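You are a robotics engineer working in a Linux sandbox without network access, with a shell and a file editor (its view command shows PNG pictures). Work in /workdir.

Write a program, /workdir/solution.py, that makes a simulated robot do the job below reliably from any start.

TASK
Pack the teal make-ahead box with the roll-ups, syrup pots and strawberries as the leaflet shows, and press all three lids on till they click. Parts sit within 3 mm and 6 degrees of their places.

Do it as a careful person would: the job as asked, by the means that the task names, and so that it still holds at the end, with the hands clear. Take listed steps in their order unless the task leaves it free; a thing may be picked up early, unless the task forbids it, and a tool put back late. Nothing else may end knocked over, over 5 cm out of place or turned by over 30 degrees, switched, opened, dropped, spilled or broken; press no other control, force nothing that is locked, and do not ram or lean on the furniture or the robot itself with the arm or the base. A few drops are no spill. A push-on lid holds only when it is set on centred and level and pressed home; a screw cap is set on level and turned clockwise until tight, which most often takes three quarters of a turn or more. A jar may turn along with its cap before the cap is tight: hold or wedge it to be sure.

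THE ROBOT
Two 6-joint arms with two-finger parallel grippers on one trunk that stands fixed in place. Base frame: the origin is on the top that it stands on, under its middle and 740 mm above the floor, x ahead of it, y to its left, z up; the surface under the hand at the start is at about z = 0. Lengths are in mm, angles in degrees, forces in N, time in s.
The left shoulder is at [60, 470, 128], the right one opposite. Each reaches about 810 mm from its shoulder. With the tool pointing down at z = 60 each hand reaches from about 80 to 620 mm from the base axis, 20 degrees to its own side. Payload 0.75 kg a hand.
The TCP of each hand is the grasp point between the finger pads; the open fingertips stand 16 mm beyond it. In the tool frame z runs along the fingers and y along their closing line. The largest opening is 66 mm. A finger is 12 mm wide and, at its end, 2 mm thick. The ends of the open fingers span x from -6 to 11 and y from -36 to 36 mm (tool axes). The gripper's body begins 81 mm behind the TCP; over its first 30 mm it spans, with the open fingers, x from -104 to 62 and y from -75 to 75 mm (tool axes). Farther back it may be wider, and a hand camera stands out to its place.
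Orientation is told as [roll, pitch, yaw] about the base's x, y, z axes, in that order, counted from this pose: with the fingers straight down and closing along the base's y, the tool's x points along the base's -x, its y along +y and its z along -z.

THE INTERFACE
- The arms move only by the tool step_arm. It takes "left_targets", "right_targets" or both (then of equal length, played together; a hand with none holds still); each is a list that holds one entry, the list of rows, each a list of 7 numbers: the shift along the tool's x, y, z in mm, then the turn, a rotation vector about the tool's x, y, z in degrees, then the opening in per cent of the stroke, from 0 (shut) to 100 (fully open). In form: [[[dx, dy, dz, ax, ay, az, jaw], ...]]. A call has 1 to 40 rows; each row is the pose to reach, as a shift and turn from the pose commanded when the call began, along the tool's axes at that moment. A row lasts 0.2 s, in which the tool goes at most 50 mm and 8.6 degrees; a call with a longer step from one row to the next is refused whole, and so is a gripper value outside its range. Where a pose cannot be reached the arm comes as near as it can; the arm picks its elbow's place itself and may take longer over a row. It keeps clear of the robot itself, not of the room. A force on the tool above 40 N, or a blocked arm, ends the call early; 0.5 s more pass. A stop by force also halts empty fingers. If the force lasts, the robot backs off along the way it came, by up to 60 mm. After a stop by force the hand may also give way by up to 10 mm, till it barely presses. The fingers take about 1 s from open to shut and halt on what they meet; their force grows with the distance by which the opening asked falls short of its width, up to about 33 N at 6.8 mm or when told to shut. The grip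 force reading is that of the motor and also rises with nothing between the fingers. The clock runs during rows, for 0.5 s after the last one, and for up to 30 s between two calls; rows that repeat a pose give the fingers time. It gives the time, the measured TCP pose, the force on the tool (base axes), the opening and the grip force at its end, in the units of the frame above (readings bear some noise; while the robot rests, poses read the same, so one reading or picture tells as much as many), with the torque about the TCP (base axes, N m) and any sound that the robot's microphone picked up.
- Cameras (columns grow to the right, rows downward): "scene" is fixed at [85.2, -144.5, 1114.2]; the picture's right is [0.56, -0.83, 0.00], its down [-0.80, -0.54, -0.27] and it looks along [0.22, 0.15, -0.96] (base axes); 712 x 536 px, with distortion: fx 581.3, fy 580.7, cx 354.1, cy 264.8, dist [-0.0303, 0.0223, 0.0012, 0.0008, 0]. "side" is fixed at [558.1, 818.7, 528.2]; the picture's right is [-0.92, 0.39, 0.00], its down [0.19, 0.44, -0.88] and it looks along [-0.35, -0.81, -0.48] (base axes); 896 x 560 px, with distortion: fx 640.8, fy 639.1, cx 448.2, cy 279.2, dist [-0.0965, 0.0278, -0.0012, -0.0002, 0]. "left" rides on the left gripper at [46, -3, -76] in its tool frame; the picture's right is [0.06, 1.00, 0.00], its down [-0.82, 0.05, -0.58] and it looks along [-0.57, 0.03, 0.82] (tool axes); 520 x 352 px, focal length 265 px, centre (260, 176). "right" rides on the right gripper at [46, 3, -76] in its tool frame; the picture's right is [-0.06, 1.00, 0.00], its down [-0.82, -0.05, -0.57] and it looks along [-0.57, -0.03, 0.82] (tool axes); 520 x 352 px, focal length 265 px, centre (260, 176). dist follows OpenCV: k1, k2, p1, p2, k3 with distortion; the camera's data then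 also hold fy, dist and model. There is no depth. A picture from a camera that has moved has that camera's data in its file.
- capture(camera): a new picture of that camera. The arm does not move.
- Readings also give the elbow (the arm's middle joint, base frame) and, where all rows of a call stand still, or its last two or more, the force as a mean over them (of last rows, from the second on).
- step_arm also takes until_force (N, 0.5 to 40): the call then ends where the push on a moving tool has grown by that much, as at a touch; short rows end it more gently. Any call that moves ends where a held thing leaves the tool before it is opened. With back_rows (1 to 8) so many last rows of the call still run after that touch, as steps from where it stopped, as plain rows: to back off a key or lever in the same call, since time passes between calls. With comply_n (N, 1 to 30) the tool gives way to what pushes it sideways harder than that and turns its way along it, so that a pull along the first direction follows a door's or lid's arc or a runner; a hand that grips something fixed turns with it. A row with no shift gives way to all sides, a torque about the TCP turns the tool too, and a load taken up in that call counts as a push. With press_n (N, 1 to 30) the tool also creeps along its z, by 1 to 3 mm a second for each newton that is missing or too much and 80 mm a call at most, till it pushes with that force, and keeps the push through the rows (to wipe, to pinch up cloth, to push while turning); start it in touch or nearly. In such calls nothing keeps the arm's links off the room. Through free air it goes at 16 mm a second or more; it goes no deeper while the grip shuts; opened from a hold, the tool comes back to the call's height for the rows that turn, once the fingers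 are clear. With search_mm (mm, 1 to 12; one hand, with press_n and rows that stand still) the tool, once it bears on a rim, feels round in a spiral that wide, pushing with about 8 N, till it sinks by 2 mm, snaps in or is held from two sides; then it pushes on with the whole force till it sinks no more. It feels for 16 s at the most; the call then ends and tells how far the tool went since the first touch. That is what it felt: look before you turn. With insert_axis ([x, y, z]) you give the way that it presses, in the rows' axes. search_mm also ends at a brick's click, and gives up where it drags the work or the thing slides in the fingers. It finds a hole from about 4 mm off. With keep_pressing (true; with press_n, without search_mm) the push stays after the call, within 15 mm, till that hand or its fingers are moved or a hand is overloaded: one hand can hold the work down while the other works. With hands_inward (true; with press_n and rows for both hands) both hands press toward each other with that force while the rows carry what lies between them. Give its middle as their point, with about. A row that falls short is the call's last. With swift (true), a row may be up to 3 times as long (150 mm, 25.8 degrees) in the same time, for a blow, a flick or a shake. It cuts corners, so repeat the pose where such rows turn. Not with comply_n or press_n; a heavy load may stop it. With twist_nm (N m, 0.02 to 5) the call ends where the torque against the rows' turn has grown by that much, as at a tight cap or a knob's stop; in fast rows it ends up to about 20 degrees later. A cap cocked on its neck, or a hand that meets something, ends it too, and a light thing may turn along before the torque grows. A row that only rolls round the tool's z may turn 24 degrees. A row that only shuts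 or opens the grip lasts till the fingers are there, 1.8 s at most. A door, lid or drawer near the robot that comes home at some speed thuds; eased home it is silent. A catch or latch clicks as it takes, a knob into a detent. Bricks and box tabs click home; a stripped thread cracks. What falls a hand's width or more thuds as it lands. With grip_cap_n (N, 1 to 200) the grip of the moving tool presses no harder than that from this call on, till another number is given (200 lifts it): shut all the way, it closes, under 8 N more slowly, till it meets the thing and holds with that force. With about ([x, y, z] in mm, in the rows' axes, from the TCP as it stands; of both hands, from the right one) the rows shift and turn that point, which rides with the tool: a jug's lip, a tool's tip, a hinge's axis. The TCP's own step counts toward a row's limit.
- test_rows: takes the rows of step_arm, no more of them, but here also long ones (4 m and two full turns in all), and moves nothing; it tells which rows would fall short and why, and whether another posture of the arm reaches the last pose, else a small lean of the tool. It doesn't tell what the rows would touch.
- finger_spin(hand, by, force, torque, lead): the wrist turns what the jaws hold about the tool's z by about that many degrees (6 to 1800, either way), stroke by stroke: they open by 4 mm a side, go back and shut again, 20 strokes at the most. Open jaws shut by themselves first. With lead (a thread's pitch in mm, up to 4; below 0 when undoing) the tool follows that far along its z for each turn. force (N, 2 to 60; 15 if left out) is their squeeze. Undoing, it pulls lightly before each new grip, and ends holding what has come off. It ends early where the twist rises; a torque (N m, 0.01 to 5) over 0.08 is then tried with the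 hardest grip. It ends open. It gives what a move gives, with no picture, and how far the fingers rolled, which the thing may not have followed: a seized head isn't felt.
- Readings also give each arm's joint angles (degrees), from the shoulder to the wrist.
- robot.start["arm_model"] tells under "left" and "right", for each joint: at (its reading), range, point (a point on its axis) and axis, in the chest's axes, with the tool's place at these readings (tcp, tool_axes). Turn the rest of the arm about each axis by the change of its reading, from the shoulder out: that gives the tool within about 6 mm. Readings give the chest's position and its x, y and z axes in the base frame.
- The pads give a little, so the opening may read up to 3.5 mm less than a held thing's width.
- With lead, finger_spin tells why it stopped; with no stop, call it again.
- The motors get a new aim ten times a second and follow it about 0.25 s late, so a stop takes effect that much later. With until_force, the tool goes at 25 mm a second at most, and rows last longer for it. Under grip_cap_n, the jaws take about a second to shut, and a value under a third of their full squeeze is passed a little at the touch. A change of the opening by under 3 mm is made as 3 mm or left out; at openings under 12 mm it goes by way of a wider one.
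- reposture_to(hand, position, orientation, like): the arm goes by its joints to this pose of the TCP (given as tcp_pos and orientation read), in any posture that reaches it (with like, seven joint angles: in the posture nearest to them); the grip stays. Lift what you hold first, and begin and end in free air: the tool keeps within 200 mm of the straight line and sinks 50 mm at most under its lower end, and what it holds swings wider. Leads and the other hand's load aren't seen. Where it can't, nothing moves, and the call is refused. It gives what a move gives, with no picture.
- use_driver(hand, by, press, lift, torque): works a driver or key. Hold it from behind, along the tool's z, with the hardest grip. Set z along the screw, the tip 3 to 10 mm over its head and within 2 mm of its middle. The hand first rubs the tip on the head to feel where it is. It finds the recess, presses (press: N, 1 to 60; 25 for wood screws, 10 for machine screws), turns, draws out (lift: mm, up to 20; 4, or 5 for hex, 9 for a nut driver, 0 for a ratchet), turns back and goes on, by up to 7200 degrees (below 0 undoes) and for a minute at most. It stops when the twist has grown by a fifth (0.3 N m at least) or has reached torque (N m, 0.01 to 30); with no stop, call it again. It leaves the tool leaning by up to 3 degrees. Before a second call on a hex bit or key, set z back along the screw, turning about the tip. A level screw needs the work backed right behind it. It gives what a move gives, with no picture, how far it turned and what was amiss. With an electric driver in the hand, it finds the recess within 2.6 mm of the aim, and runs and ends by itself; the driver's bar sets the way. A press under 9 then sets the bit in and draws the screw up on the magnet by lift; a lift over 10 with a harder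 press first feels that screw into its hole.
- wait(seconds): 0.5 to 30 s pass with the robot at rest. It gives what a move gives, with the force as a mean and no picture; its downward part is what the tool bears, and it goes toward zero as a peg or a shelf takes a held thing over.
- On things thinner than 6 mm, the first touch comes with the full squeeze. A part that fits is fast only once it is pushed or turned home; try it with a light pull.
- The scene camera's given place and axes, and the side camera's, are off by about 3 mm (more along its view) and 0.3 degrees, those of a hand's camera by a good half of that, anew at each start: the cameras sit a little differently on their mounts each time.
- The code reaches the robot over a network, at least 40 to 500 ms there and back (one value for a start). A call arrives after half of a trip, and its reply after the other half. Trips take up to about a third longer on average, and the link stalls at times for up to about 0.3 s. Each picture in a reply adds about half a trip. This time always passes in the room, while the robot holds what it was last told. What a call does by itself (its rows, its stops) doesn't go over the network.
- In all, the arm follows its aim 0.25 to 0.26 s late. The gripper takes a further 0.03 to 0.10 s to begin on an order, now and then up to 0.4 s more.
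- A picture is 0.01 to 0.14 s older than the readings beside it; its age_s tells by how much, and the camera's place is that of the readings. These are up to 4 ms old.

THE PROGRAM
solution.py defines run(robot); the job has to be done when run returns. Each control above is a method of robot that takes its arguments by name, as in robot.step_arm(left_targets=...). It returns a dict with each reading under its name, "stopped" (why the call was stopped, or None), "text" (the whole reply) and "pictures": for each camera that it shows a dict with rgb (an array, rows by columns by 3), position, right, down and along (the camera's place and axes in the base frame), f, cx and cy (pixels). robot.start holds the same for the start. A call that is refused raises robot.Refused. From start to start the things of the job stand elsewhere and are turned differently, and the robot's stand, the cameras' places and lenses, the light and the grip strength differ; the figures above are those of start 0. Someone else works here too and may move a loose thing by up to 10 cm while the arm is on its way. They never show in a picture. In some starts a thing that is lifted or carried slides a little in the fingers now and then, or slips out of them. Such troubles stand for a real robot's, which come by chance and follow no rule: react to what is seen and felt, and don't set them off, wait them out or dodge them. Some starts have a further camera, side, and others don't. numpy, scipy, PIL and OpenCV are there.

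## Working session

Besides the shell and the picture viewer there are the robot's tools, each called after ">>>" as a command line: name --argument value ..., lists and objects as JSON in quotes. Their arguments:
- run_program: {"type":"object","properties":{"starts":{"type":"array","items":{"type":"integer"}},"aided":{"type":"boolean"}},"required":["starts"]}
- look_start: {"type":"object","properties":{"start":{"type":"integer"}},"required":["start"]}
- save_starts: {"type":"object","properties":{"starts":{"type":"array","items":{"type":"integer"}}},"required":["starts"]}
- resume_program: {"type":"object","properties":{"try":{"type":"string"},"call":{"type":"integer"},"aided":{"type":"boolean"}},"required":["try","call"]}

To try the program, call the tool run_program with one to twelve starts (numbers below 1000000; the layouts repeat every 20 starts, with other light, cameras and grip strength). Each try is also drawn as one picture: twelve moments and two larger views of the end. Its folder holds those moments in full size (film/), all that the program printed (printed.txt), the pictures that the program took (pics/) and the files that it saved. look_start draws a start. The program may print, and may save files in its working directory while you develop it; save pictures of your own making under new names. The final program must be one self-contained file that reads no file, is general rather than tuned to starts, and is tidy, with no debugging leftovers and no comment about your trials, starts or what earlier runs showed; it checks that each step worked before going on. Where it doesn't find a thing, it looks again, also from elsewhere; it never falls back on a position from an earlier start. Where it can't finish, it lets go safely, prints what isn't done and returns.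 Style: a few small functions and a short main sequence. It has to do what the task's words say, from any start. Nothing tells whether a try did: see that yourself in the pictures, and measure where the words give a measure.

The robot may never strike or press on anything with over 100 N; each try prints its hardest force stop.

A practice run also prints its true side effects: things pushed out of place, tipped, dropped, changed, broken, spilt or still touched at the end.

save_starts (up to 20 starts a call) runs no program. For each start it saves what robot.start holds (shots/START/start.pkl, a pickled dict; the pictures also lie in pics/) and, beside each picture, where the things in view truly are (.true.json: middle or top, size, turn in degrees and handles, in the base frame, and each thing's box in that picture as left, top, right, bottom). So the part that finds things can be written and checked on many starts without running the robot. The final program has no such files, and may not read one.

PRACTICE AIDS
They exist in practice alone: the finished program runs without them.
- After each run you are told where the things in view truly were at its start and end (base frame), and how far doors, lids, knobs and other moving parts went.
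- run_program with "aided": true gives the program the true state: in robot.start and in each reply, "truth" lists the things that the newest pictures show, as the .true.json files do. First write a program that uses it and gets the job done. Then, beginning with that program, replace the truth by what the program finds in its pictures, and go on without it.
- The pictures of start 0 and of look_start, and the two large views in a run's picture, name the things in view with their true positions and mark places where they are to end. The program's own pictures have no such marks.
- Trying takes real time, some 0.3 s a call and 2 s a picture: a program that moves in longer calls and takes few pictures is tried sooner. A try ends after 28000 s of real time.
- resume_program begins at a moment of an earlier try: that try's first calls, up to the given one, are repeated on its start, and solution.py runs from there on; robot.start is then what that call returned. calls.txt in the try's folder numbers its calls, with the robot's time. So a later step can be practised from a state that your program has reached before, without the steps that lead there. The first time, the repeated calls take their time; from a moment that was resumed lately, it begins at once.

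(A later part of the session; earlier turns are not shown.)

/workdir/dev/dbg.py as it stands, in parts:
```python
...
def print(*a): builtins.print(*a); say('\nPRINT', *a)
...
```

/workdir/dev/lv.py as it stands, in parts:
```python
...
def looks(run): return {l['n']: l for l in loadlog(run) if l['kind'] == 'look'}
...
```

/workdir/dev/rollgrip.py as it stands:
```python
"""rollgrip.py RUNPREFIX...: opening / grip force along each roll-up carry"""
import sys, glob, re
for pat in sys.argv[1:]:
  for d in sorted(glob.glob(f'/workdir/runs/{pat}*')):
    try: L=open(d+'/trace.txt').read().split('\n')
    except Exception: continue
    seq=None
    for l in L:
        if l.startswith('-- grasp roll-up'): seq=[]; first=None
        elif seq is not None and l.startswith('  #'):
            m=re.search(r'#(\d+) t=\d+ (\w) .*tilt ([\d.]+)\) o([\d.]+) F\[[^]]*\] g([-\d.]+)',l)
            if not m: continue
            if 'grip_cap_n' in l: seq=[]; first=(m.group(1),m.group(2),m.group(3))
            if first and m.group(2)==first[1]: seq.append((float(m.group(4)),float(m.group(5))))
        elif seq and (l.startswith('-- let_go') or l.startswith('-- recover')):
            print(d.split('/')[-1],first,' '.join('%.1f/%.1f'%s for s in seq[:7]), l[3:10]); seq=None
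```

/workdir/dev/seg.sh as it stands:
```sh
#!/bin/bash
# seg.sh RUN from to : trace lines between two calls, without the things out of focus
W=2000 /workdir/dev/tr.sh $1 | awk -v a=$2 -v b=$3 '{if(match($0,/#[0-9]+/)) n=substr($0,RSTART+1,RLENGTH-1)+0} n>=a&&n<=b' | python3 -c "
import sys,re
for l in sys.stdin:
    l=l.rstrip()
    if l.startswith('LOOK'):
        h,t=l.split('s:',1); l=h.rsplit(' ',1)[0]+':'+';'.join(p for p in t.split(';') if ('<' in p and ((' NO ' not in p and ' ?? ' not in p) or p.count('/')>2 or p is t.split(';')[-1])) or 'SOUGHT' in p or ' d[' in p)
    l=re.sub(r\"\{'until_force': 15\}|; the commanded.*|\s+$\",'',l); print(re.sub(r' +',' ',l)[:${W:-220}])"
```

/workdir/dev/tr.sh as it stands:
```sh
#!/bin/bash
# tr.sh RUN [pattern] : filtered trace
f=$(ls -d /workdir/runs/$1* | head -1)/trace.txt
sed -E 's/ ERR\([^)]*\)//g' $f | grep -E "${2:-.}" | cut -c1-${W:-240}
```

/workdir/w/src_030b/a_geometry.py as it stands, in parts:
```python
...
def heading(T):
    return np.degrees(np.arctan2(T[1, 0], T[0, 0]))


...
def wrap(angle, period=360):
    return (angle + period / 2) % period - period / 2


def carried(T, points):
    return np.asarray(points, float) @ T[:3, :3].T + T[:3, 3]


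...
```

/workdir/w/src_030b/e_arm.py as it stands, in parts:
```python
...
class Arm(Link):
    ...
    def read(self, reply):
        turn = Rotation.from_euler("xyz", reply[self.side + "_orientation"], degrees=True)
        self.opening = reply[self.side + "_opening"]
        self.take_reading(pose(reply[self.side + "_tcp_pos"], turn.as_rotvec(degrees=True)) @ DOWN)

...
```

```bash
cd /workdir && python3 dev/rollgrip.py 02 01 | python3 -c "
import sys,re
n=0
for l in sys.stdin:
    s=[tuple(map(float,x.split('/'))) for x in re.findall(r'[\d.]+/[-\d.]+',l)]
    n+=1
    if len(s)>2 and (max(abs(a[0]-b[0]) for a,b in zip(s[1:],s[2:]))>0.55 or 'recover' in l): print(l.rstrip()[:150])
print(n)"; cat dev/heldroll.py; sed -n 1,60p dev/lv.py; cat dev/dbg.py
```

```text
025_start5 ('313', 'l', '11.2') 20.4/2.9 20.7/4.2 21.8/2.6 21.8/3.3 21.8/2.3 21.8/3.3 21.8/3.1 let_go
027_start16 ('271', 'l', '11.0') 21.0/4.6 21.0/5.1 20.4/5.2 20.4/5.5 20.4/5.8 20.4/5.7 20.4/5.7 let_go
028_start50 ('334', 'l', '10.9') 20.4/11.3 20.7/4.7 20.7/4.3 22.0/1.9 22.0/2.3 22.0/2.4 22.0/2.0 let_go
189
import sys; a=sys.argv[1:]; sys.argv=['x']; exec(open('/workdir/dev/lv.py').read().split("if __name__")[0])
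rows=[]
for run in ['018_start40','019_start2','019_start17','023_start2','023_start11','023_start13','023_start17']:
    first=None
    for n,l in looks(run).items():
        h=[(k,t) for k,t in enumerate(l['things']) if t[0]=='roll-up' and t[2]]
        if not h: first=None; continue
        k,t=h[0]
        if t[2]!=l['name']: continue
        A,op=l['arms'][t[2]][:2]
        if first is None: first=inv(A)@t[1]; cnt=0
        cnt+=1
        if cnt>3: continue
        grip=inv(first); cov=coversof(l); cov=cov[:k]+cov[k+1:]; v=View(picture(l)); T=inv(l['cam'])@A@first
        pinch=adjoint(grip@pose(PAD)@level(z=-5)); slack=pinch@variances(3,.5,3,.5,6,1)@pinch.T
        out=[]
        for add in (0,.5,1):
            flat=(op+add)/25.6; turn=grip[:3,:3]
            sh=Shape([s@turn*(1,flat,flat**-.5)@turn.T for s in ROLL.solids])
            f=match(v,sh,golden,T,slack,cov); d=twist(inv(A@first)@l['cam']@f.pose)
            out.append((d[0]*np.sign(first[0,0]),d[2],d[4]*np.sign(first[0,0])))
        rows.append((op,*np.ravel(out)))
R=np.array(rows); print(len(R)); print('mean',R.mean(0)); print('std ',R.std(0))
for lo,hi in ((18,20.5),(20.5,21.5),(21.5,24)): m=(R[:,0]>lo)&(R[:,0]<=hi); print(lo,hi,m.sum(),R[m].mean(0))
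"""lv.py RUN n,n,n cols scale [raw] [crop=x,y,w,h]  : overlays of logged looks (turned upright)"""
import sys, pickle, glob
import numpy as np, cv2
np.set_printoptions(precision=2, suppress=True, linewidth=220)
for f in sorted(glob.glob('/workdir/dev/src/*.py')): exec(compile(open(f).read(), f, 'exec'))
KIND = {k.name: k for k in list(globals().values()) if isinstance(k, Kind)}
def loadlog(run): return pickle.load(open(glob.glob(f'/workdir/runs/{run}*/log.pkl')[0], 'rb'))
def looks(run): return {l['n']: l for l in loadlog(run) if l['kind'] == 'look'}
def picture(l): return {**l['pic'], 'rgb': cv2.imdecode(l['png'], 1)[:, :, ::-1].copy()}
def tile(ims, cols, out='/workdir/w/s.png'):
    ims = list(ims); h = max(i.shape[0] for i in ims); w = max(i.shape[1] for i in ims)
    ims = [np.pad(i, ((0, h - i.shape[0]), (0, w - i.shape[1]), (0, 0))) for i in ims]
    while len(ims) % cols: ims.append(np.zeros_like(ims[0]))
    cv2.imwrite(out, np.vstack([np.hstack(ims[i:i + cols]) for i in range(0, len(ims), cols)]))
def coversof(l):
    back = inv(l['cam']); c = [(KIND[n].shape, back @ T, .7) for n, T, *_ in l['things']]
    return c + [(Shape(both_fingers(FINGER, a[1]) + HAND, 3), back @ a[0], 1.) for a in l['arms'].values()]
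def overlay(l, scale=1.5, raw=False, gamma=.8, crop=None):
    v = View(picture(l)); src = picture(l)['rgb'] if l['name'] != 'scene' else v.image
    im = cv2.resize((255 * np.clip(src / 255, 0, 1) ** gamma).astype(np.uint8)[:, :, ::-1], None, fx=scale, fy=scale, interpolation=cv2.INTER_CUBIC)
    if not raw:
        cov = coversof(l); oks = [t[3] for t in l['things']] + ['f', 'f']
        for k, (sh, T, _) in enumerate(cov):
            o = Outline(v, sh, T, cov[:k] + cov[k + 1:]); col = {True: (0, 255, 0), False: (0, 0, 255), None: (255, 128, 0), 'f': (255, 0, 255)}[oks[k] if oks[k] in (None, 'f') else bool(oks[k])]
            for p in o.pixels: cv2.circle(im, tuple(np.round(((p + .5) * scale - .5) * 4).astype(int)), 3, col, -1, shift=2)
    if l['name'] != 'scene': im = im[::-1, ::-1].copy()
    if crop: x, y, w, h = (int(c * scale) for c in crop); im = im[y:y + h, x:x + w].copy()
    cv2.putText(im, f"{l['n']} {l['name']}", (5, 20), 0, .7, (0, 255, 255), 2)
    return im
if __name__ == '__main__':
    L = looks(sys.argv[1]); ns = [n for part in sys.argv[2].split(',') for n in range(int(part.split('-')[0]), int(part.split('-')[-1]) + 1)]
    crop = [list(map(int, a[5:].split(','))) for a in sys.argv if a.startswith('crop=')]; g = [float(a[2:]) for a in sys.argv if a.startswith('g=')]
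    tile([overlay(L[n], float(sys.argv[4]), 'raw' in sys.argv, g[0] if g else .8, crop[0] if crop else None) for n in ns if n in L], int(sys.argv[3]))


# ================================================================ development only
import os, pickle, time, builtins, traceback
np.set_printoptions(precision=2, suppress=True, linewidth=200)
NAMES = {'make-ahead box': BOX, 'long divider': LONG, 'short divider': SHORT, 'roll-up rack': RACK, 'french toast roll-up': ROLL,
         'syrup pot': POT, 'syrup pot lid': CAP, 'garnish strawberry': BERRY, 'make-ahead box lid': LID}
DBG = dict(n=0, log=[], fits=[], truth=None, room=None, calls=0, reply=None)
LOGF = open(os.environ.get('TRACE', 'trace.txt'), 'w')
def say(*a, **k): builtins.print(*a, file=LOGF, **k); LOGF.flush()
def print(*a): builtins.print(*a); say('\nPRINT', *a)
def truth_of(r):
    t = r.get('truth')
    return None if t is None else (t['things'] if isinstance(t, dict) else t)
def true_pose(t):
    k = NAMES[t['name']]
    return level(t['centre'][0], t['centre'][1], t['centre'][2] - (k.top + k.bottom) / 2, t['yaw'])
def show(T): return '(%.1f %.1f %.1f | %.1f tilt %.1f)' % (*T[:3, 3], heading(T), np.degrees(np.arccos(min(1, abs(T[2, 2])))))
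def packed(r):
    r = dict(r); r['pictures'] = {n: {**p, 'rgb': cv2.imencode('.png', p['rgb'][:, :, ::-1])[1]} for n, p in r.get('pictures', {}).items()}
    return r
class Spy:
    def __init__(s, r): s.r = r; s.Refused = r.Refused; s.start = r.start; DBG['log'].append(dict(kind='start', r=packed(r.start)))
    def step_arm(s, **k):
        DBG['calls'] += 1; DBG['reply'] = r = s.r.step_arm(**k); DBG['log'].append(dict(kind='step', k=k, r=packed(r))); return r
    def capture(s, camera):
        DBG['calls'] += 1; r = s.r.capture(camera=camera); DBG['truth'] = truth_of(r); q = packed(r); DBG['pic'] = q['pictures'][camera]
        DBG['log'].append(dict(kind='capture', camera=camera, r=q)); return r
_send = Arm.send
def send(self, aims, **o):
    try: _send(self, aims, **o)
    finally:
        r = DBG['reply']; s = self.side
        extra = [l for l in r['text'].split('\n') if l and not l.startswith(('left_', 'right_', 'chest', 'clock', 'stops so far', 'left joints', 'right joints'))]
        say(f"\n  #{DBG['calls']} t={r['clock']:.0f} {s[0]} {show(self.pose)} o{self.opening} F{r[s + '_contact_force']} g{r[s + '_grasp_force']}", o or '', r['stopped'] or '', extra or '', end='')
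        DBG['log'].append(dict(kind='move', side=s, r={k: v for k, v in r.items() if k not in ('pictures', 'truth')}, aim=self.aim, way=self.way.copy(), pose=self.pose))
Arm.send = send
_move = Arm.move
def move(self, *goals, **o):
    _move(self, *goals, **o); say(' miss', self.miss(goals[-1]).round(1), end=''); DBG['log'][-1]['goal'] = goals[-1]; DBG['log'][-1]['opt'] = o
Arm.move = move
_measure = Room.measure
_fit = Room.fit
def fit(self, *a):
    f = _fit(self, *a); DBG.setdefault('each', []).append(f); return f
Room.fit = fit
def measure(self, shot, thing, slacks=()):
    DBG['each'] = []; before = thing.place(); ok = _measure(self, shot, thing, slacks)
    each = ' '.join('-' if f is None else '%.2f/%.2f/%.0f' % (f.share, f.score, f.surprise) for f in DBG['each'])
    if ok is not None or slacks or DBG['each'][0]: DBG['fits'].append((thing, ok, twist(inv(before) @ thing.place()), each if slacks or not ok else ''))
    return ok
Room.measure = measure
def record(self, name):
    cam = self.cameras[name]
    jpg = DBG['pic']['rgb']
    DBG['log'].append(dict(kind='look', n=DBG['n'], name=name, png=jpg, pic={k: v for k, v in DBG['pic'].items() if k != 'rgb'}, cam=cam.place(), truth=DBG['truth'],
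                           things=[(t.kind.name, t.place(), t.parent.side if isinstance(t.parent, Arm) else None, {f[0]: f[1] for f in DBG['fits']}.get(t)) for t in self.known()],
                           arms={s: (a.place(), a.opening, a.angles, a.errors, self.cameras[s].pose) for s, a in self.arms.items()}))
_look = Room.look
def look(self, name, *a, **k):
    DBG['fits'] = []; t0 = time.process_time(); lost = [t for t in a if not t.known]; out = _look(self, name, *a, **k); DBG['n'] += 1
    cam = self.cameras[name]; txt = []
    for thing, ok, d, focus in DBG['fits']:
        s = f"{thing.kind.name}{'' if ok else ' NO' if ok is not None else ' ??'}" + (f' <{focus}>' if focus else '')
        if abs(d).max() > 1.2: s += ' d' + str(d.round(1))
        c = [true_pose(t) for t in DBG['truth'] or [] if NAMES.get(t['name']) is thing.kind]
        if c and ok:
            P = thing.place(); T = min(c, key=lambda T: norm(T[:3, 3] - P[:3, 3])); e = P[:3, 3] - T[:3, 3]
            y = 0 if thing.kind.turns is ROUND else wrap(heading(P) - heading(T), 360 / len(thing.kind.turns))
            if abs(e).max() > 3 or abs(y) > 2.5: s += ' ERR(%.1f %.1f %.1f|%.1f)' % (*e, y)
        if s != thing.kind.name: txt.append(s)
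    txt += [f"SOUGHT {t.kind.name} {show(t.place()) if t.known else 'MISSING'}" for t in lost]
    say(f"\nLOOK {DBG['n']} #{DBG['calls']} {name} {time.process_time() - t0:.1f}s:", '; '.join(txt), end='')
    record(self, name)
    return out
Room.look = look
_cal = Room.calibrate_arm
def cal(self, arm):
    DBG['fits'] = []; scores = []; f0 = Room.fit
    def spy(s, *a): f = f0(s, *a); scores.append('-' if f is None else '%.2f/%.2f/%.0f' % (f.share, f.score, f.surprise)); return f
    Room.fit = spy
    try: ok = _cal(self, arm)
    finally: Room.fit = f0
    DBG['n'] += 1; say(f"\nLOOK {DBG['n']} #{DBG['calls']} {arm.side} 0s: CAL <{ok} {' '.join(scores)}>", end=''); record(self, arm.side)
    return ok
Room.calibrate_arm = cal
def _wrap(name):
    f = globals()[name]
    def g(*a, **k):
        say(f"\n-- {name}", *[x.kind.name for x in a if isinstance(x, (Seat, Thing))], *[x.side for x in a if isinstance(x, Arm)], end='')
        return f(*a, **k)
    globals()[name] = g
for _n in ('fill', 'approach', 'grasp', 'shift', 'carry', 'insert', 'let_go', 'press', 'recover'): _wrap(_n)
_lower = lower
def lower(room, arm, seat, turn, height):
    _lower(room, arm, seat, turn, height); say(' OFF', seat.offset().round(1), end='')
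_filled = Seat.filled
def filled(self, margin=0):
    ok = _filled(self, margin)
    if margin and ok: return ok
    say(f"\nCHECK {self.kind.name} {ok} offset {self.offset()} tries {self.tries} rel {twist(inv(self.place()) @ self.thing.place()).round(1)}", end='')
    B = [true_pose(t) for t in DBG['truth'] or [] if t['name'] == 'make-ahead box']
    c = [t for t in DBG['truth'] or [] if NAMES.get(t['name']) is self.kind]
    if B and c and self.base and self.tries:
        t = min(c, key=lambda t: norm(t['centre'] - self.thing.place()[:3, 3])); say(' TRUE in box', show(inv(B[0]) @ true_pose(t)), t['tilt'], end='')
    return ok
Seat.filled = filled
_run = run
def run(robot):
    try: _run(Spy(robot))
    except Exception: print(traceback.format_exc())
    finally: pickle.dump(DBG['log'], open(os.environ.get('LOG', 'log.pkl'), 'wb'))
```

```bash
cd /workdir && cat > dev/heldtrue.py <<'EOF'
"""heldtrue.py RUN kindname fromlook tolook: true pose of the held thing in the believed tool frame"""
import sys; a=sys.argv[1:]; sys.argv=['x']; exec(open('/workdir/dev/lv.py').read().split("if __name__")[0])
N={'roll-up':'french toast roll-up','strawberry':'garnish strawberry','syrup pot':'syrup pot','pot lid':'syrup pot lid','rack':'roll-up rack'}
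for n,l in looks(a[0]).items():
    if not int(a[2])<=n<=int(a[3]): continue
    h=[t for t in l['things'] if t[0]==a[1] and t[2]]
    if not h or not l['truth']: continue
    A,op=l['arms'][h[0][2]][:2]; c=[t for t in l['truth'] if t['name']==N[a[1]]]
    if not c: continue
    t=min(c,key=lambda t:norm(t['centre']-A[:3,3]))
    print(n,l['name'],'open %.1f'%op,'true',carried(inv(A),t['centre']).round(1),'yaw %.0f tilt %.0f'%(wrap(t['yaw']-heading(A),180),t['tilt']),t.get('size'),'believed',carried(inv(A),h[0][1][:3,3]).round(1),h[0][3])
EOF
for x in "025_start5 313" "028_start50 334" "030_start63 238" "031_start60 279" "031_start69 293"; do set -- $x; n=$(grep -m1 -E "LOOK [0-9]+ #$(($2+2)) " runs/$1/trace.txt | cut -d' ' -f2); echo $1 $n; python3 dev/heldtrue.py $1 roll-up $n $((n+6)); done
```

```text
025_start5 120
120 left open 20.7 true [-13.4   3.7   9.6] yaw 0 tilt 3 [95.0, 25.0, 26.0] believed [-10.3   0.    9.1] True
121 left open 21.8 true [-11.2   3.3  17.6] yaw -4 tilt 22 [95.0, 25.0, 26.0] believed [-10.4   0.1  18.1] True
122 right open 21.8 true [-11.3   3.4  17.6] yaw -4 tilt 22 [95.0, 25.0, 26.0] believed [-10.   -0.   17.3] True
123 left open 21.8 true [-11.4   3.7  18.1] yaw -4 tilt 11 [95.0, 25.0, 26.0] believed [-10.1   0.   17.6] True
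124 right open 21.8 true [-10.5   3.7  17.8] yaw -4 tilt 11 [95.0, 25.0, 26.0] believed [-10.2   0.   17.8] True
125 left open 21.8 true [-10.6   4.3  17.8] yaw -4 tilt 12 [95.0, 25.0, 26.0] believed [-10.2   0.1  17.8] True
126 right open 21.8 true [-10.7   4.3  17.8] yaw -4 tilt 12 [95.0, 25.0, 26.0] believed [-10.3   0.1  17.9] True
028_start50 125
125 left open 20.7 true [-12.1   6.3  10.3] yaw -1 tilt 7 [95.0, 25.0, 26.0] believed [-10.8   0.1   9. ] True
126 left open 22.0 true [-11.5   6.6  22. ] yaw 5 tilt 25 [95.0, 25.0, 26.0] believed [-10.8   0.1   9. ] False
127 right open 22.0 true [-11.5   6.8  20.9] yaw 5 tilt 25 [95.0, 25.0, 26.0] believed [-11.8   0.2  19.1] True
128 left open 22.0 true [-11.1   6.   21.1] yaw 4 tilt 11 [95.0, 25.0, 26.0] believed [-10.3   0.2  18.7] True
129 right open 22.0 true [-11.1   6.   21.1] yaw 4 tilt 11 [95.0, 25.0, 26.0] believed [-10.3   0.2  18.7] True
130 left open 22.0 true [-11.    5.5  21.5] yaw 5 tilt 11 [95.0, 25.0, 26.0] believed [-10.1   0.2  18.5] True
131 right open 22.0 true [-11.1   5.6  21.5] yaw 5 tilt 11 [95.0, 25.0, 26.0] believed [-10.1   0.2  18.4] True
030_start63 93
93 left open 20.8 true [-11.8  -4.3  13. ] yaw 0 tilt 10 [95.0, 25.0, 26.0] believed [-9.1  0.   9.9] True
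94 left open 22.6 true [-12.1  -3.3  13.9] yaw -2 tilt 10 [95.0, 25.0, 26.0] believed [-9.3  0.2 11. ] True
95 right open 22.6 true [-12.1  -3.3  13.9] yaw -2 tilt 10 [95.0, 25.0, 26.0] believed [-9.7  0.2 11.8] True
96 left open 22.6 true [-11.8  -3.3  13.8] yaw -1 tilt 8 [95.0, 25.0, 26.0] believed [-9.6  0.2 11.4] True
97 right open 22.6 true [-11.9  -3.2  13.8] yaw -1 tilt 8 [95.0, 25.0, 26.0] believed [-9.6  0.2 11.4] True
98 left open 22.6 true [-11.9  -3.2  13.8] yaw -1 tilt 9 [95.0, 25.0, 26.0] believed [-9.6  0.2 11.3] True
99 right open 22.6 true [-12.   -3.2  13.7] yaw -1 tilt 9 [95.0, 25.0, 26.0] believed [-9.6  0.2 11.3] None
031_start60 108
108 left open 21.4 true [ -8.  -10.9  12.3] yaw 0 tilt 4 [95.0, 25.0, 26.0] believed [-8.8  0.   9.9] True
109 left open 23.8 true [-1.1 -0.1 33.2] yaw 25 tilt 69 [95.0, 25.0, 26.0] believed [-8.8  0.   9.9] False
110 right open 23.8 true [-2.1 -1.1 33.4] yaw 27 tilt 71 [95.0, 25.0, 26.0] believed [-8.8  0.   9.9] False
031_start69 112
112 left open 22.0 true [-10.4   3.5  10.7] yaw -1 tilt 9 [95.0, 25.0, 26.0] believed [-7.7 -0.1  9.5] True
113 left open 22.4 true [40.6 16.4 13.9] yaw -18 tilt 103 [95.0, 25.0, 26.0] believed [-7.7 -0.1  9.5] False
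114 right open 22.4 true [40.6 16.4 13.9] yaw -18 tilt 103 [95.0, 25.0, 26.0] believed [-7.7 -0.1  9.5] False
```

```bash
cd /workdir && W=260 dev/seg.sh 031_start61 330 432
```

```text
LOOK 128 #330 left: syrup pot <1.00/0.92/1 1.00/0.91/0>
 #331 t=511 l (260.3 332.9 95.8 | 135.3 tilt 0.3) o65.5 F[-1.2, 1.3, 0.2] g0.0 miss [-0.2 0.3 -0.2]
LOOK 129 #332 left: syrup pot <1.00/0.96/1 1.00/0.96/1>
CHECK syrup pot False offset [411.47 0.32 0.05] tries 0 rel [-411.2 15.8 0.3 -0. -0.1 90.2]
-- grasp syrup pot left
 #333 t=513 l (261.1 331.8 95.6 | 135.4 tilt 0.2) o57.4 F[-1.1, 0.3, -0.1] g0.1
 #334 t=515 l (259.8 332.6 58.1 | 134.9 tilt 0.2) o57.4 F[0.3, 0.0, 2.0] g0.1 miss [-0.7 -0.1 -0.6]
LOOK 130 #335 left: syrup pot <0.99/0.95/0 0.99/0.96/0>
 #336 t=517 l (260.2 332.3 41.5 | 134.9 tilt 0.2) o57.4 F[1.1, 0.0, 1.1] g0.0 miss [-0.3 -0.4 -1.8]
 #337 t=519 l (259.8 332.8 40.4 | 134.8 tilt 0.4) o41.6 F[0.5, -0.6, -0.1] g4.8 {'grip_cap_n': 8}
 #338 t=521 l (260.0 332.7 65.1 | 134.8 tilt 0.6) o41.6 F[0.6, -0.7, -1.8] g4.7 miss [ 0.2 -0. -0.3]
LOOK 131 #339 left: syrup pot <0.99/0.93/1 0.99/0.93/0>
-- insert syrup pot left
-- carry syrup pot left
 #340 t=524 l (260.2 332.5 114.2 | 134.9 tilt 0.6) o41.6 F[0.0, -1.1, -1.6] g5.2 miss [ 0.6 -1.1 -1.5]
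 #341 t=530 l (237.9 -76.3 111.3 | 89.5 tilt 0.6) o41.6 F[-0.4, -1.7, -0.1] g5.1 miss [-3.4 2.1 -4.2]
LOOK 132 #342 left: box <1.00/0.89/6 1.00/0.90/0>; syrup pot <0.91/0.89/0 0.91/0.89/0>
LOOK 133 #343 right: box <0.97/0.90/1 0.97/0.90/0>; syrup pot <0.69/0.68/0 0.70/0.67/0>
 #344 t=534 l (243.1 -75.4 55.8 | 89.5 tilt 1.0) o41.6 F[1.3, -2.5, 0.1] g5.7 miss [ 1.8 2.7 -4.7]
 #345 t=536 l (243.3 -79.7 50.5 | 90.0 tilt 0.4) o41.6 F[0.0, 1.0, 0.3] g4.5 miss [ 2. -1.6 -0. ]
LOOK 134 #346 left: box <0.94/0.85/4 0.99/0.84/2>; syrup pot <1.00/0.96/0 1.00/0.96/0>
LOOK 135 #347 right: box <0.97/0.90/1 0.97/0.90/0>; syrup pot <0.99/0.92/0 0.99/0.92/0>
 #348 t=538 l (241.7 -79.3 51.8 | 89.6 tilt 0.5) o41.6 F[2.9, -7.7, -0.9] g4.9 miss [ 0.6 -1.2 3.4] OFF [ 1.7 12.2 0.6]
 #349 t=540 l (241.5 -79.3 44.1 | 89.6 tilt 0.4) o41.6 F[-0.8, -1.2, 0.4] g4.6 miss [ 0.4 -1.3 3.2]
LOOK 136 #350 left: box <0.99/0.89/2 1.00/0.89/2>; syrup pot <1.00/0.95/0 1.00/0.96/0>
LOOK 137 #351 right: box <0.97/0.89/1 0.97/0.89/0>; syrup pot <0.88/0.85/0 0.88/0.85/0>
 #352 t=544 l (240.6 -79.8 46.6 | 89.4 tilt 0.5) o41.6 F[-1.7, 4.0, -0.8] g5.0 miss [-0.1 -1.8 5.8]
LOOK 138 #353 left: box <0.96/0.87/1 0.97/0.87/1>; syrup pot <0.99/0.83/4 1.00/0.96/2> d[ 1.1 -1.1 0.6 -2.4 -2.3 -0. ]
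LOOK 139 #354 right: box <0.97/0.90/1 0.97/0.90/0>; syrup pot <0.87/0.84/0 0.89/0.85/0>
 #355 t=549 l (241.3 -78.6 43.8 | 89.2 tilt 3.8) o41.6 F[1.0, -1.1, 3.8] g4.9 miss [ 0.6 -0.2 3.5]
LOOK 140 #356 left: box <0.95/0.82/2 0.99/0.84/1>; syrup pot <1.00/0.87/4 1.00/0.97/3>
LOOK 141 #357 right: box <0.97/0.90/1 0.97/0.90/0>; syrup pot <0.93/0.87/0 0.99/0.93/0>
 #358 t=553 l (241.1 -78.0 38.7 | 89.2 tilt 5.5) o40.3 F[1.8, -5.5, 3.4] g5.1 miss [ 0.4 0.6 -1.4]
LOOK 142 #359 left: box <0.96/0.87/2 0.98/0.88/1>; syrup pot <0.52/0.55/6 1.00/0.92/6> d[ 1.1 -1.2 5.6 -3.8 -3.8 -0. ]
LOOK 143 #360 right: box <0.97/0.92/0 0.97/0.92/0>; syrup pot <0.57/0.47/0 1.00/0.93/0>
 #361 t=558 l (234.1 -58.4 32.1 | 89.3 tilt 12.0) o39.1 F[1.2, -4.5, 4.8] g5.6 miss [-6.9 21.6 -2.3]
LOOK 144 #362 left: box <1.00/0.82/1 1.00/0.82/0>; syrup pot NO <0.21/0.21/0 0.31/0.32/2 0.56/0.51/6>
LOOK 145 #363 right: box <0.97/0.93/0 0.97/0.93/0>
PRINT Setback: the syrup pot goes in beside its slot
-- recover
 #364 t=560 l (234.0 -58.7 31.8 | 89.3 tilt 11.9) o39.1 F[1.2, -4.9, 2.5] g5.4
 #365 t=562 l (225.6 -50.0 81.1 | 89.0 tilt 13.1) o39.1 F[0.6, -0.2, -1.6] g5.0
-- insert syrup pot left
-- carry syrup pot left
 #366 t=564 l (224.4 -40.6 110.4 | 89.3 tilt 13.4) o39.1 F[0.7, -4.3, -0.8] g4.7 miss [-1.2 9.4 1.3]
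 #367 t=571 l (241.0 -71.1 108.8 | -90.9 tilt 12.0) o39.1 F[1.8, -5.3, -0.5] g4.7 miss [ 0.3 1.7 -0.1]
LOOK 146 #368 left: box <1.00/0.89/6 1.00/0.89/2>; syrup pot NO <0.15/0.17/0 0.49/0.44/7 0.52/0.45/6>
LOOK 147 #369 right: box <0.95/0.88/0 0.95/0.88/0>; syrup pot NO <0.15/0.13/0 0.41/0.32/2 0.42/0.32/2>
 #370 t=575 l (241.8 -71.5 52.8 | -90.1 tilt 12.1) o39.1 F[-0.2, 0.6, 0.7] g5.1 miss [ 1.2 1.6 -1.1]
 #371 t=576 l (241.5 -73.1 43.2 | -90.5 tilt 12.4) o39.1 F[0.0, -0.7, 1.3] g5.0 miss [ 0.8 0. -0.7]
LOOK 148 #372 left: box <1.00/0.82/4 1.00/0.82/0>; syrup pot NO <0.13/0.20/0 0.49/0.43/6 0.50/0.44/6>
LOOK 149 #373 right: box <0.97/0.89/0 0.96/0.89/0>; syrup pot NO <0.25/0.23/0 0.45/0.38/1 0.48/0.39/1>
 #374 t=579 l (240.2 -73.0 40.1 | -90.5 tilt 12.3) o39.1 F[-0.1, 1.0, 0.2] g5.1 miss [-0.5 0.3 -1.9] OFF [0.6 6.8 0.1]
 #375 t=580 l (240.5 -73.2 34.3 | -90.4 tilt 12.4) o39.1 F[-0.7, 0.3, -0.1] g5.1 miss [-0.2 0.1 -0.2]
LOOK 150 #376 left: box <1.00/0.87/1 1.00/0.85/0>; syrup pot <0.16/0.23/0 0.25/0.29/1 0.62/0.52/7> d[ 7.2 -7.4 9.9 -5.8 -5.8 0. ]
LOOK 151 #377 right: box <0.97/0.90/0 0.97/0.89/0>; syrup pot <0.54/0.40/0 0.53/0.38/0>
 #378 t=585 l (239.3 -80.9 27.7 | -91.2 tilt 20.9) o38.9 F[0.2, -2.0, -2.7] g4.8 miss [-1.3 0.2 2.3]
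LOOK 152 #379 left: box <1.00/0.87/1 1.00/0.84/0>; syrup pot ?? <0.42/0.39/5 0.53/0.45/0 0.54/0.45/0>
LOOK 153 #380 right: box <0.98/0.92/0 0.98/0.91/0>; syrup pot NO <0.14/0.21/0 0.61/0.44/0 0.61/0.45/0> OFF [1.4 3.9 0.3]
 #381 t=588 l (239.5 -84.4 27.3 | -90.4 tilt 21.2) o38.7 F[-2.7, 5.7, 4.3] g7.9 miss [-1.5 -3.1 4. ] OFF [3.5 3.1 0.3]
-- let_go syrup pot box left
 #382 t=594 l (238.4 -84.7 27.3 | -90.3 tilt 21.1) o41.6 F[0.1, 0.0, -0.9] g0.0
 #383 t=597 l (240.3 -59.6 94.6 | -90.9 tilt 21.0) o45.7 F[2.0, -3.6, -0.4] g0.1 miss [ 1.9 -0.6 0.7]
-- approach syrup pot right
 #385 t=608 l (316.8 118.8 211.4 | 69.9 tilt 32.0) o65.9 F[2.2, -2.4, 0.7] g0.0 miss [2. 1.8 0.3]
 #386 t=611 r (237.2 -113.6 139.6 | -89.9 tilt 0.2) o66.1 F[-2.0, -2.6, 0.1] g0.1 miss [-1.4 -1. 1.2]
LOOK 154 #387 right: box <0.85/0.68/23 0.95/0.88/3> d[-6.7 2.4 0. -0. 0. -1.8]; syrup pot NO <0.15/0.15/2 0.38/0.37/2>
 #388 t=613 r (238.2 -70.5 97.0 | -92.0 tilt 0.2) o66.1 F[-1.9, -2.9, -0.7] g0.1 miss [0.2 0.3 1. ]
LOOK 155 #389 right: box <0.92/0.88/5 0.91/0.88/1>; syrup pot NO <0.18/0.21/3 0.47/0.43/2>
LOOK 156 #390 left: box <0.97/0.85/1 0.97/0.85/0>; syrup pot NO <0.28/0.21/0 0.49/0.37/1>
PRINT Setback: the syrup pot is not where it was
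-- recover
 #391 t=617 r (244.9 -68.6 154.3 | -93.0 tilt 1.1) o66.1 F[0.0, 0.2, -2.0] g0.1
 #392 t=619 r (198.7 -169.0 216.7 | -114.4 tilt 6.7) o66.1 F[1.2, 2.3, 0.6] g0.1 miss [ 1.3 0.2 -1.3]
LOOK 157 #393 right: syrup pot d[-0.7 -0.2 0.3 -0.2 1.5 -0. ]; SOUGHT syrup pot (240.6 -83.1 23.3 | 134.7 tilt 6.2)
 #394 t=622 r (270.3 -184.0 232.3 | -74.9 tilt 6.9) o66.1 F[-1.8, -1.8, -1.4] g0.0 miss [ 0.2 -0.5 1. ]
LOOK 158 #395 right: SOUGHT syrup pot MISSING
 #396 t=627 l (252.2 489.7 250.7 | 129.9 tilt 0.2) o65.9 F[1.3, -0.2, 1.3] g0.1 miss [ 2.2 -0.3 0.7]
 #397 t=630 r (250.6 -488.8 249.0 | -130.0 tilt 0.2) o66.1 F[2.4, 0.8, 0.4] g0.0 miss [ 0.6 1.2 -1. ]
 #399 t=634 r (214.1 -170.9 284.7 | -116.9 tilt 7.1) o66.1 F[-1.2, -2.2, -1.9] g0.1 miss [-1.3 -0.6 2.2]
LOOK 159 #400 right: SOUGHT syrup pot (243.1 -68.4 4.0 | -0.0 tilt 0.0)
 #401 t=638 r (273.9 -169.5 211.7 | -74.8 tilt 7.0) o66.1 F[0.0, 0.1, 0.8] g0.1 miss [ 0.5 -1. -0.3]
LOOK 160 #402 right: SOUGHT syrup pot (242.0 -68.5 4.0 | -0.0 tilt 0.0)
-- approach syrup pot right
 #403 t=644 l (313.3 123.6 211.3 | 70.3 tilt 32.2) o65.9 F[-1.1, 1.9, -1.4] g0.0 miss [-0.6 -1.5 0.2]
 #404 t=646 r (241.6 -100.9 139.3 | -89.7 tilt 0.2) o66.1 F[-1.7, -2.7, -1.6] g0.1 miss [-0.5 -0.4 1.3]
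LOOK 161 #405 right: box <0.94/0.89/3 0.95/0.89/1>; syrup pot NO <0.34/0.31/0 0.37/0.34/0>
 #406 t=648 r (240.6 -66.0 97.9 | -90.1 tilt 0.1) o66.1 F[-1.7, -2.9, -0.6] g0.0 miss [-1.4 -0.5 1.9]
LOOK 162 #407 right: box <0.91/0.85/3 0.92/0.85/0>; syrup pot ?? <0.39/0.39/2 0.40/0.38/0>
LOOK 163 #408 left: box <0.97/0.85/0 0.97/0.84/0>; syrup pot NO <0.14/0.17/0 0.41/0.32/2>
PRINT Setback: the syrup pot is not where it was
-- recover
 #409 t=652 r (248.4 -65.3 154.3 | -91.1 tilt 1.2) o66.1 F[0.8, 0.4, -2.8] g0.0
 #410 t=654 r (203.2 -166.0 215.6 | -114.5 tilt 6.6) o66.1 F[1.8, 2.6, 0.9] g0.0 miss [ 2. -1.2 -2.4]
LOOK 164 #411 right: SOUGHT syrup pot (239.4 -78.6 18.7 | -0.0 tilt 1.9)
 #412 t=657 r (271.0 -179.6 226.6 | -74.5 tilt 6.9) o66.1 F[-0.4, -1.6, -0.7] g0.1 miss [ 1.4 -0.9 -0. ]
LOOK 165 #413 right: SOUGHT syrup pot MISSING
 #414 t=662 l (251.3 493.1 247.6 | 130.2 tilt 0.1) o65.9 F[1.5, 0.8, 0.8] g0.0 miss [ 1.3 3.1 -2.4]
 #415 t=665 r (247.1 -490.8 250.0 | -130.1 tilt 0.2) o66.1 F[1.5, 0.2, 2.1] g0.0 miss [-2.9 -0.8 0. ]
 #417 t=669 r (208.9 -167.6 246.9 | -115.6 tilt 7.2) o66.1 F[-0.6, -2.0, -1.6] g0.1 miss [2.9 0.1 2.4]
LOOK 166 #418 right: SOUGHT syrup pot (243.2 -68.5 4.0 | -0.0 tilt 0.0)
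 #419 t=673 r (272.5 -168.6 211.2 | -74.8 tilt 7.2) o66.1 F[-1.9, -1.4, -1.1] g0.0 miss [-1.1 -0.1 -0.8]
LOOK 167 #420 right: SOUGHT syrup pot MISSING
 #421 t=676 r (215.0 -160.6 263.5 | -116.3 tilt 6.9) o66.1 F[-0.3, 0.0, -0.9] g0.0 miss [-0.4 0.9 -0.3]
LOOK 168 #422 right: SOUGHT syrup pot (243.0 -68.5 4.0 | -0.0 tilt 0.0)
 #423 t=680 r (274.3 -169.0 210.7 | -74.6 tilt 6.9) o66.1 F[0.0, -0.3, 1.5] g0.0 miss [ 1. -0.4 -1.3]
LOOK 169 #424 right: syrup pot d[ 0.5 -0.2 -0.8 -3.2 -2.1 0. ]; SOUGHT syrup pot (246.9 -79.3 17.0 | 0.2 tilt 9.6)
-- approach syrup pot right
 #425 t=686 l (313.3 124.6 213.1 | 69.6 tilt 32.0) o65.9 F[-1.3, -0.3, 0.6] g0.0 miss [-0.4 -0.6 2. ]
 #426 t=688 r (238.1 -111.2 154.2 | -104.6 tilt 0.3) o66.1 F[-0.9, -3.0, -0.1] g0.2 miss [-0.7 -0.9 0. ]
LOOK 170 #427 right: box <0.90/0.87/2 0.91/0.88/0>; syrup pot ?? <0.41/0.35/2 0.39/0.34/0>
 #428 t=690 r (248.4 -76.6 96.1 | -104.8 tilt 0.2) o66.1 F[-0.5, -1.5, 0.4] g0.0 miss [ 0.8 -0.2 0.1]
LOOK 171 #429 right: box <0.97/0.91/3 0.96/0.91/1>; syrup pot ?? <0.41/0.36/3 0.32/0.30/2>
LOOK 172 #430 left: box <0.97/0.85/0 0.97/0.84/0>; syrup pot ?? <0.36/0.32/3 0.38/0.32/3>
CHECK syrup pot False offset [12.26 17.5 9.58] tries 2 rel [ 10. 7.1 12.6 2.8 -10.3 91.9] TRUE in box (83.4 47.9 9.5 | 107.0 tilt 0.0) 70
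-- grasp syrup pot right
 #431 t=693 r (249.1 -74.7 95.7 | -104.8 tilt 0.2) o48.1 F[-1.9, -1.8, -0.3] g0.1
 #432 t=695 r (246.7 -77.3 74.1 | -104.6 tilt 0.1) o48.1 F[0.8, -0.7, 1.8] g0.0 miss [-0.8 -0.9 0. ]
```

```bash
cd /workdir && python3 dev/lv.py 031_start61 134,136,138,140,142,144,135,139,143 3 1.1; python3 dev/heldtrue.py 031_start61 "syrup pot" 131 153
```

```text
131 left open 41.6 true [ 0.6  1.  19.6] yaw -45 tilt 0 [42.0, 42.0, 33.0] believed [ 1.7 -0.  35.5] True
132 left open 41.6 true [ 2.8  0.5 20.7] yaw -44 tilt 1 [42.0, 42.0, 33.0] believed [ 1.7 -0.1 35.5] True
133 right open 41.6 true [ 2.8  0.5 20.7] yaw -44 tilt 1 [42.0, 42.0, 33.0] believed [ 1.7 -0.1 35.5] True
134 left open 41.6 true [ 2.5  0.4 20.5] yaw -45 tilt 0 [42.0, 42.0, 33.0] believed [ 1.7 -0.1 35.4] True
135 right open 41.6 true [ 2.5  0.5 20.5] yaw -45 tilt 0 [42.0, 42.0, 33.0] believed [ 1.7 -0.1 35.4] True
136 left open 41.6 true [ 2.7  0.6 20.2] yaw -45 tilt 0 [42.0, 42.0, 33.0] believed [ 1.7 -0.1 35.4] True
137 right open 41.6 true [ 2.7  0.6 20.2] yaw -45 tilt 0 [42.0, 42.0, 33.0] believed [ 1.7 -0.1 35.4] True
138 left open 41.6 true [ 1.6  0.3 20. ] yaw -45 tilt 4 [42.0, 42.0, 33.0] believed [ 0.1 -0.1 34.7] True
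139 right open 41.6 true [ 1.7  0.3 19.9] yaw -45 tilt 4 [42.0, 42.0, 33.0] believed [ 0.  -0.1 34.8] True
140 left open 41.6 true [ 0.2  0.4 19.8] yaw -45 tilt 6 [42.0, 42.0, 33.0] believed [-0.5 -0.1 34.7] True
141 right open 41.6 true [ 0.2  0.4 19.8] yaw -45 tilt 6 [42.0, 42.0, 33.0] believed [-0.6 -0.1 34.8] True
142 left open 40.3 true [-0.3  0.7 14.9] yaw -43 tilt 12 [42.0, 42.0, 33.0] believed [-1.9 -0.2 28.9] True
143 right open 40.3 true [ 0.8  0.7 15. ] yaw -43 tilt 12 [42.0, 42.0, 33.0] believed [-2.1 -0.2 29. ] True
144 left open 39.1 true [-4.6 -0.2  0.1] yaw -77 tilt 78 [42.0, 42.0, 33.0] believed [-2.6 -0.2 29. ] False
145 right open 39.1 true [-4.6 -0.2  0.1] yaw -77 tilt 78 [42.0, 42.0, 33.0] believed [-2.6 -0.2 29. ] None
146 left open 39.1 true [-6.8  0.4 -0.2] yaw -77 tilt 78 [42.0, 42.0, 33.0] believed [-2.7 -0.2 29. ] False
147 right open 39.1 true [-6.8  0.3 -0.2] yaw -77 tilt 78 [42.0, 42.0, 33.0] believed [-2.8 -0.2 29. ] False
148 left open 39.1 true [-7.5 -0.2 -1.1] yaw -77 tilt 78 [42.0, 42.0, 33.0] believed [-2.8 -0.2 29. ] False
149 right open 39.1 true [-7.7 -0.2 -0.1] yaw -77 tilt 78 [42.0, 42.0, 33.0] believed [-2.8 -0.2 29. ] False
150 left open 39.1 true [-6.8 -0.  -0.8] yaw -77 tilt 78 [42.0, 42.0, 33.0] believed [-10.8  -0.3  17.2] True
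151 right open 39.1 true [-6.8 -0.1 -0.8] yaw -77 tilt 78 [42.0, 42.0, 33.0] believed [-10.9  -0.3  17.2] True
152 left open 38.9 true [-5.3 -0.1 -4. ] yaw -80 tilt 80 [42.0, 42.0, 33.0] believed [-10.9  -0.3  17.2] None
153 right open 38.9 true [-5.3 -0.1 -4. ] yaw -80 tilt 80 [42.0, 42.0, 33.0] believed [-11.   -0.3  17.2] False
```

View /workdir/w/s.png

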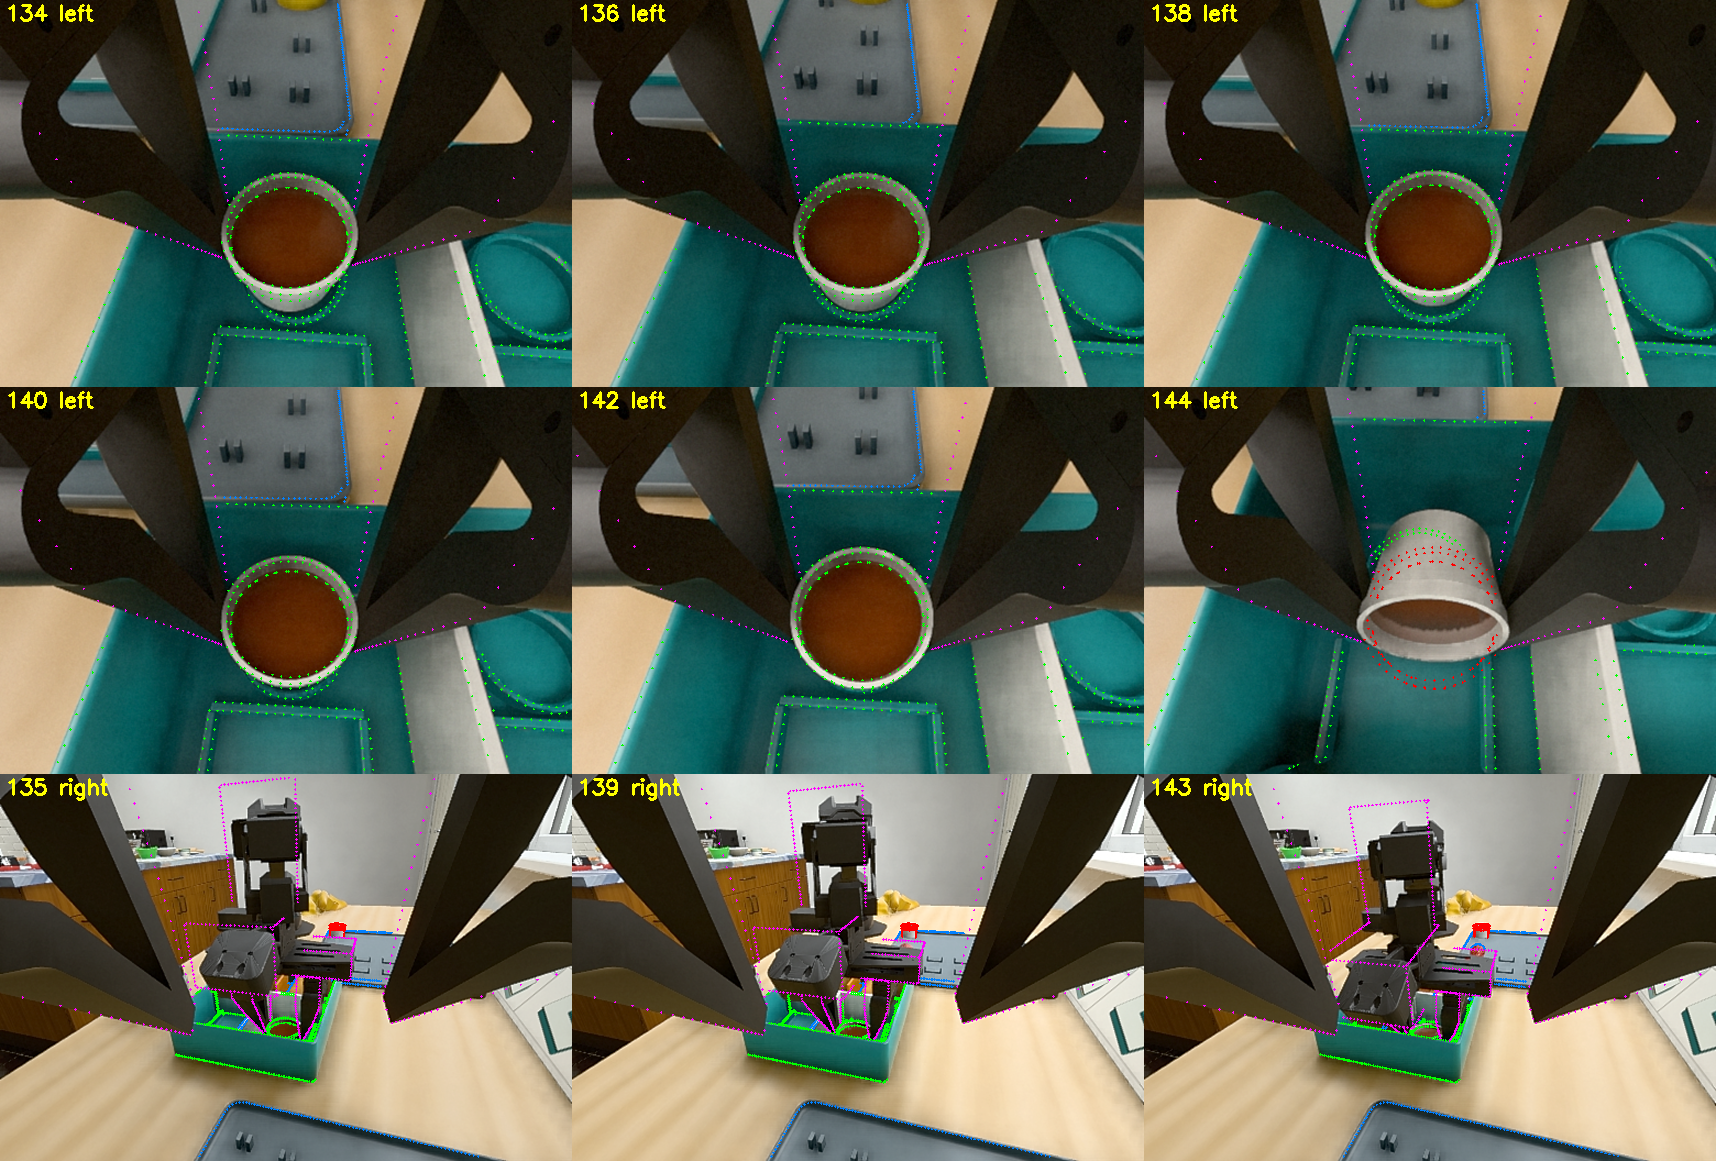

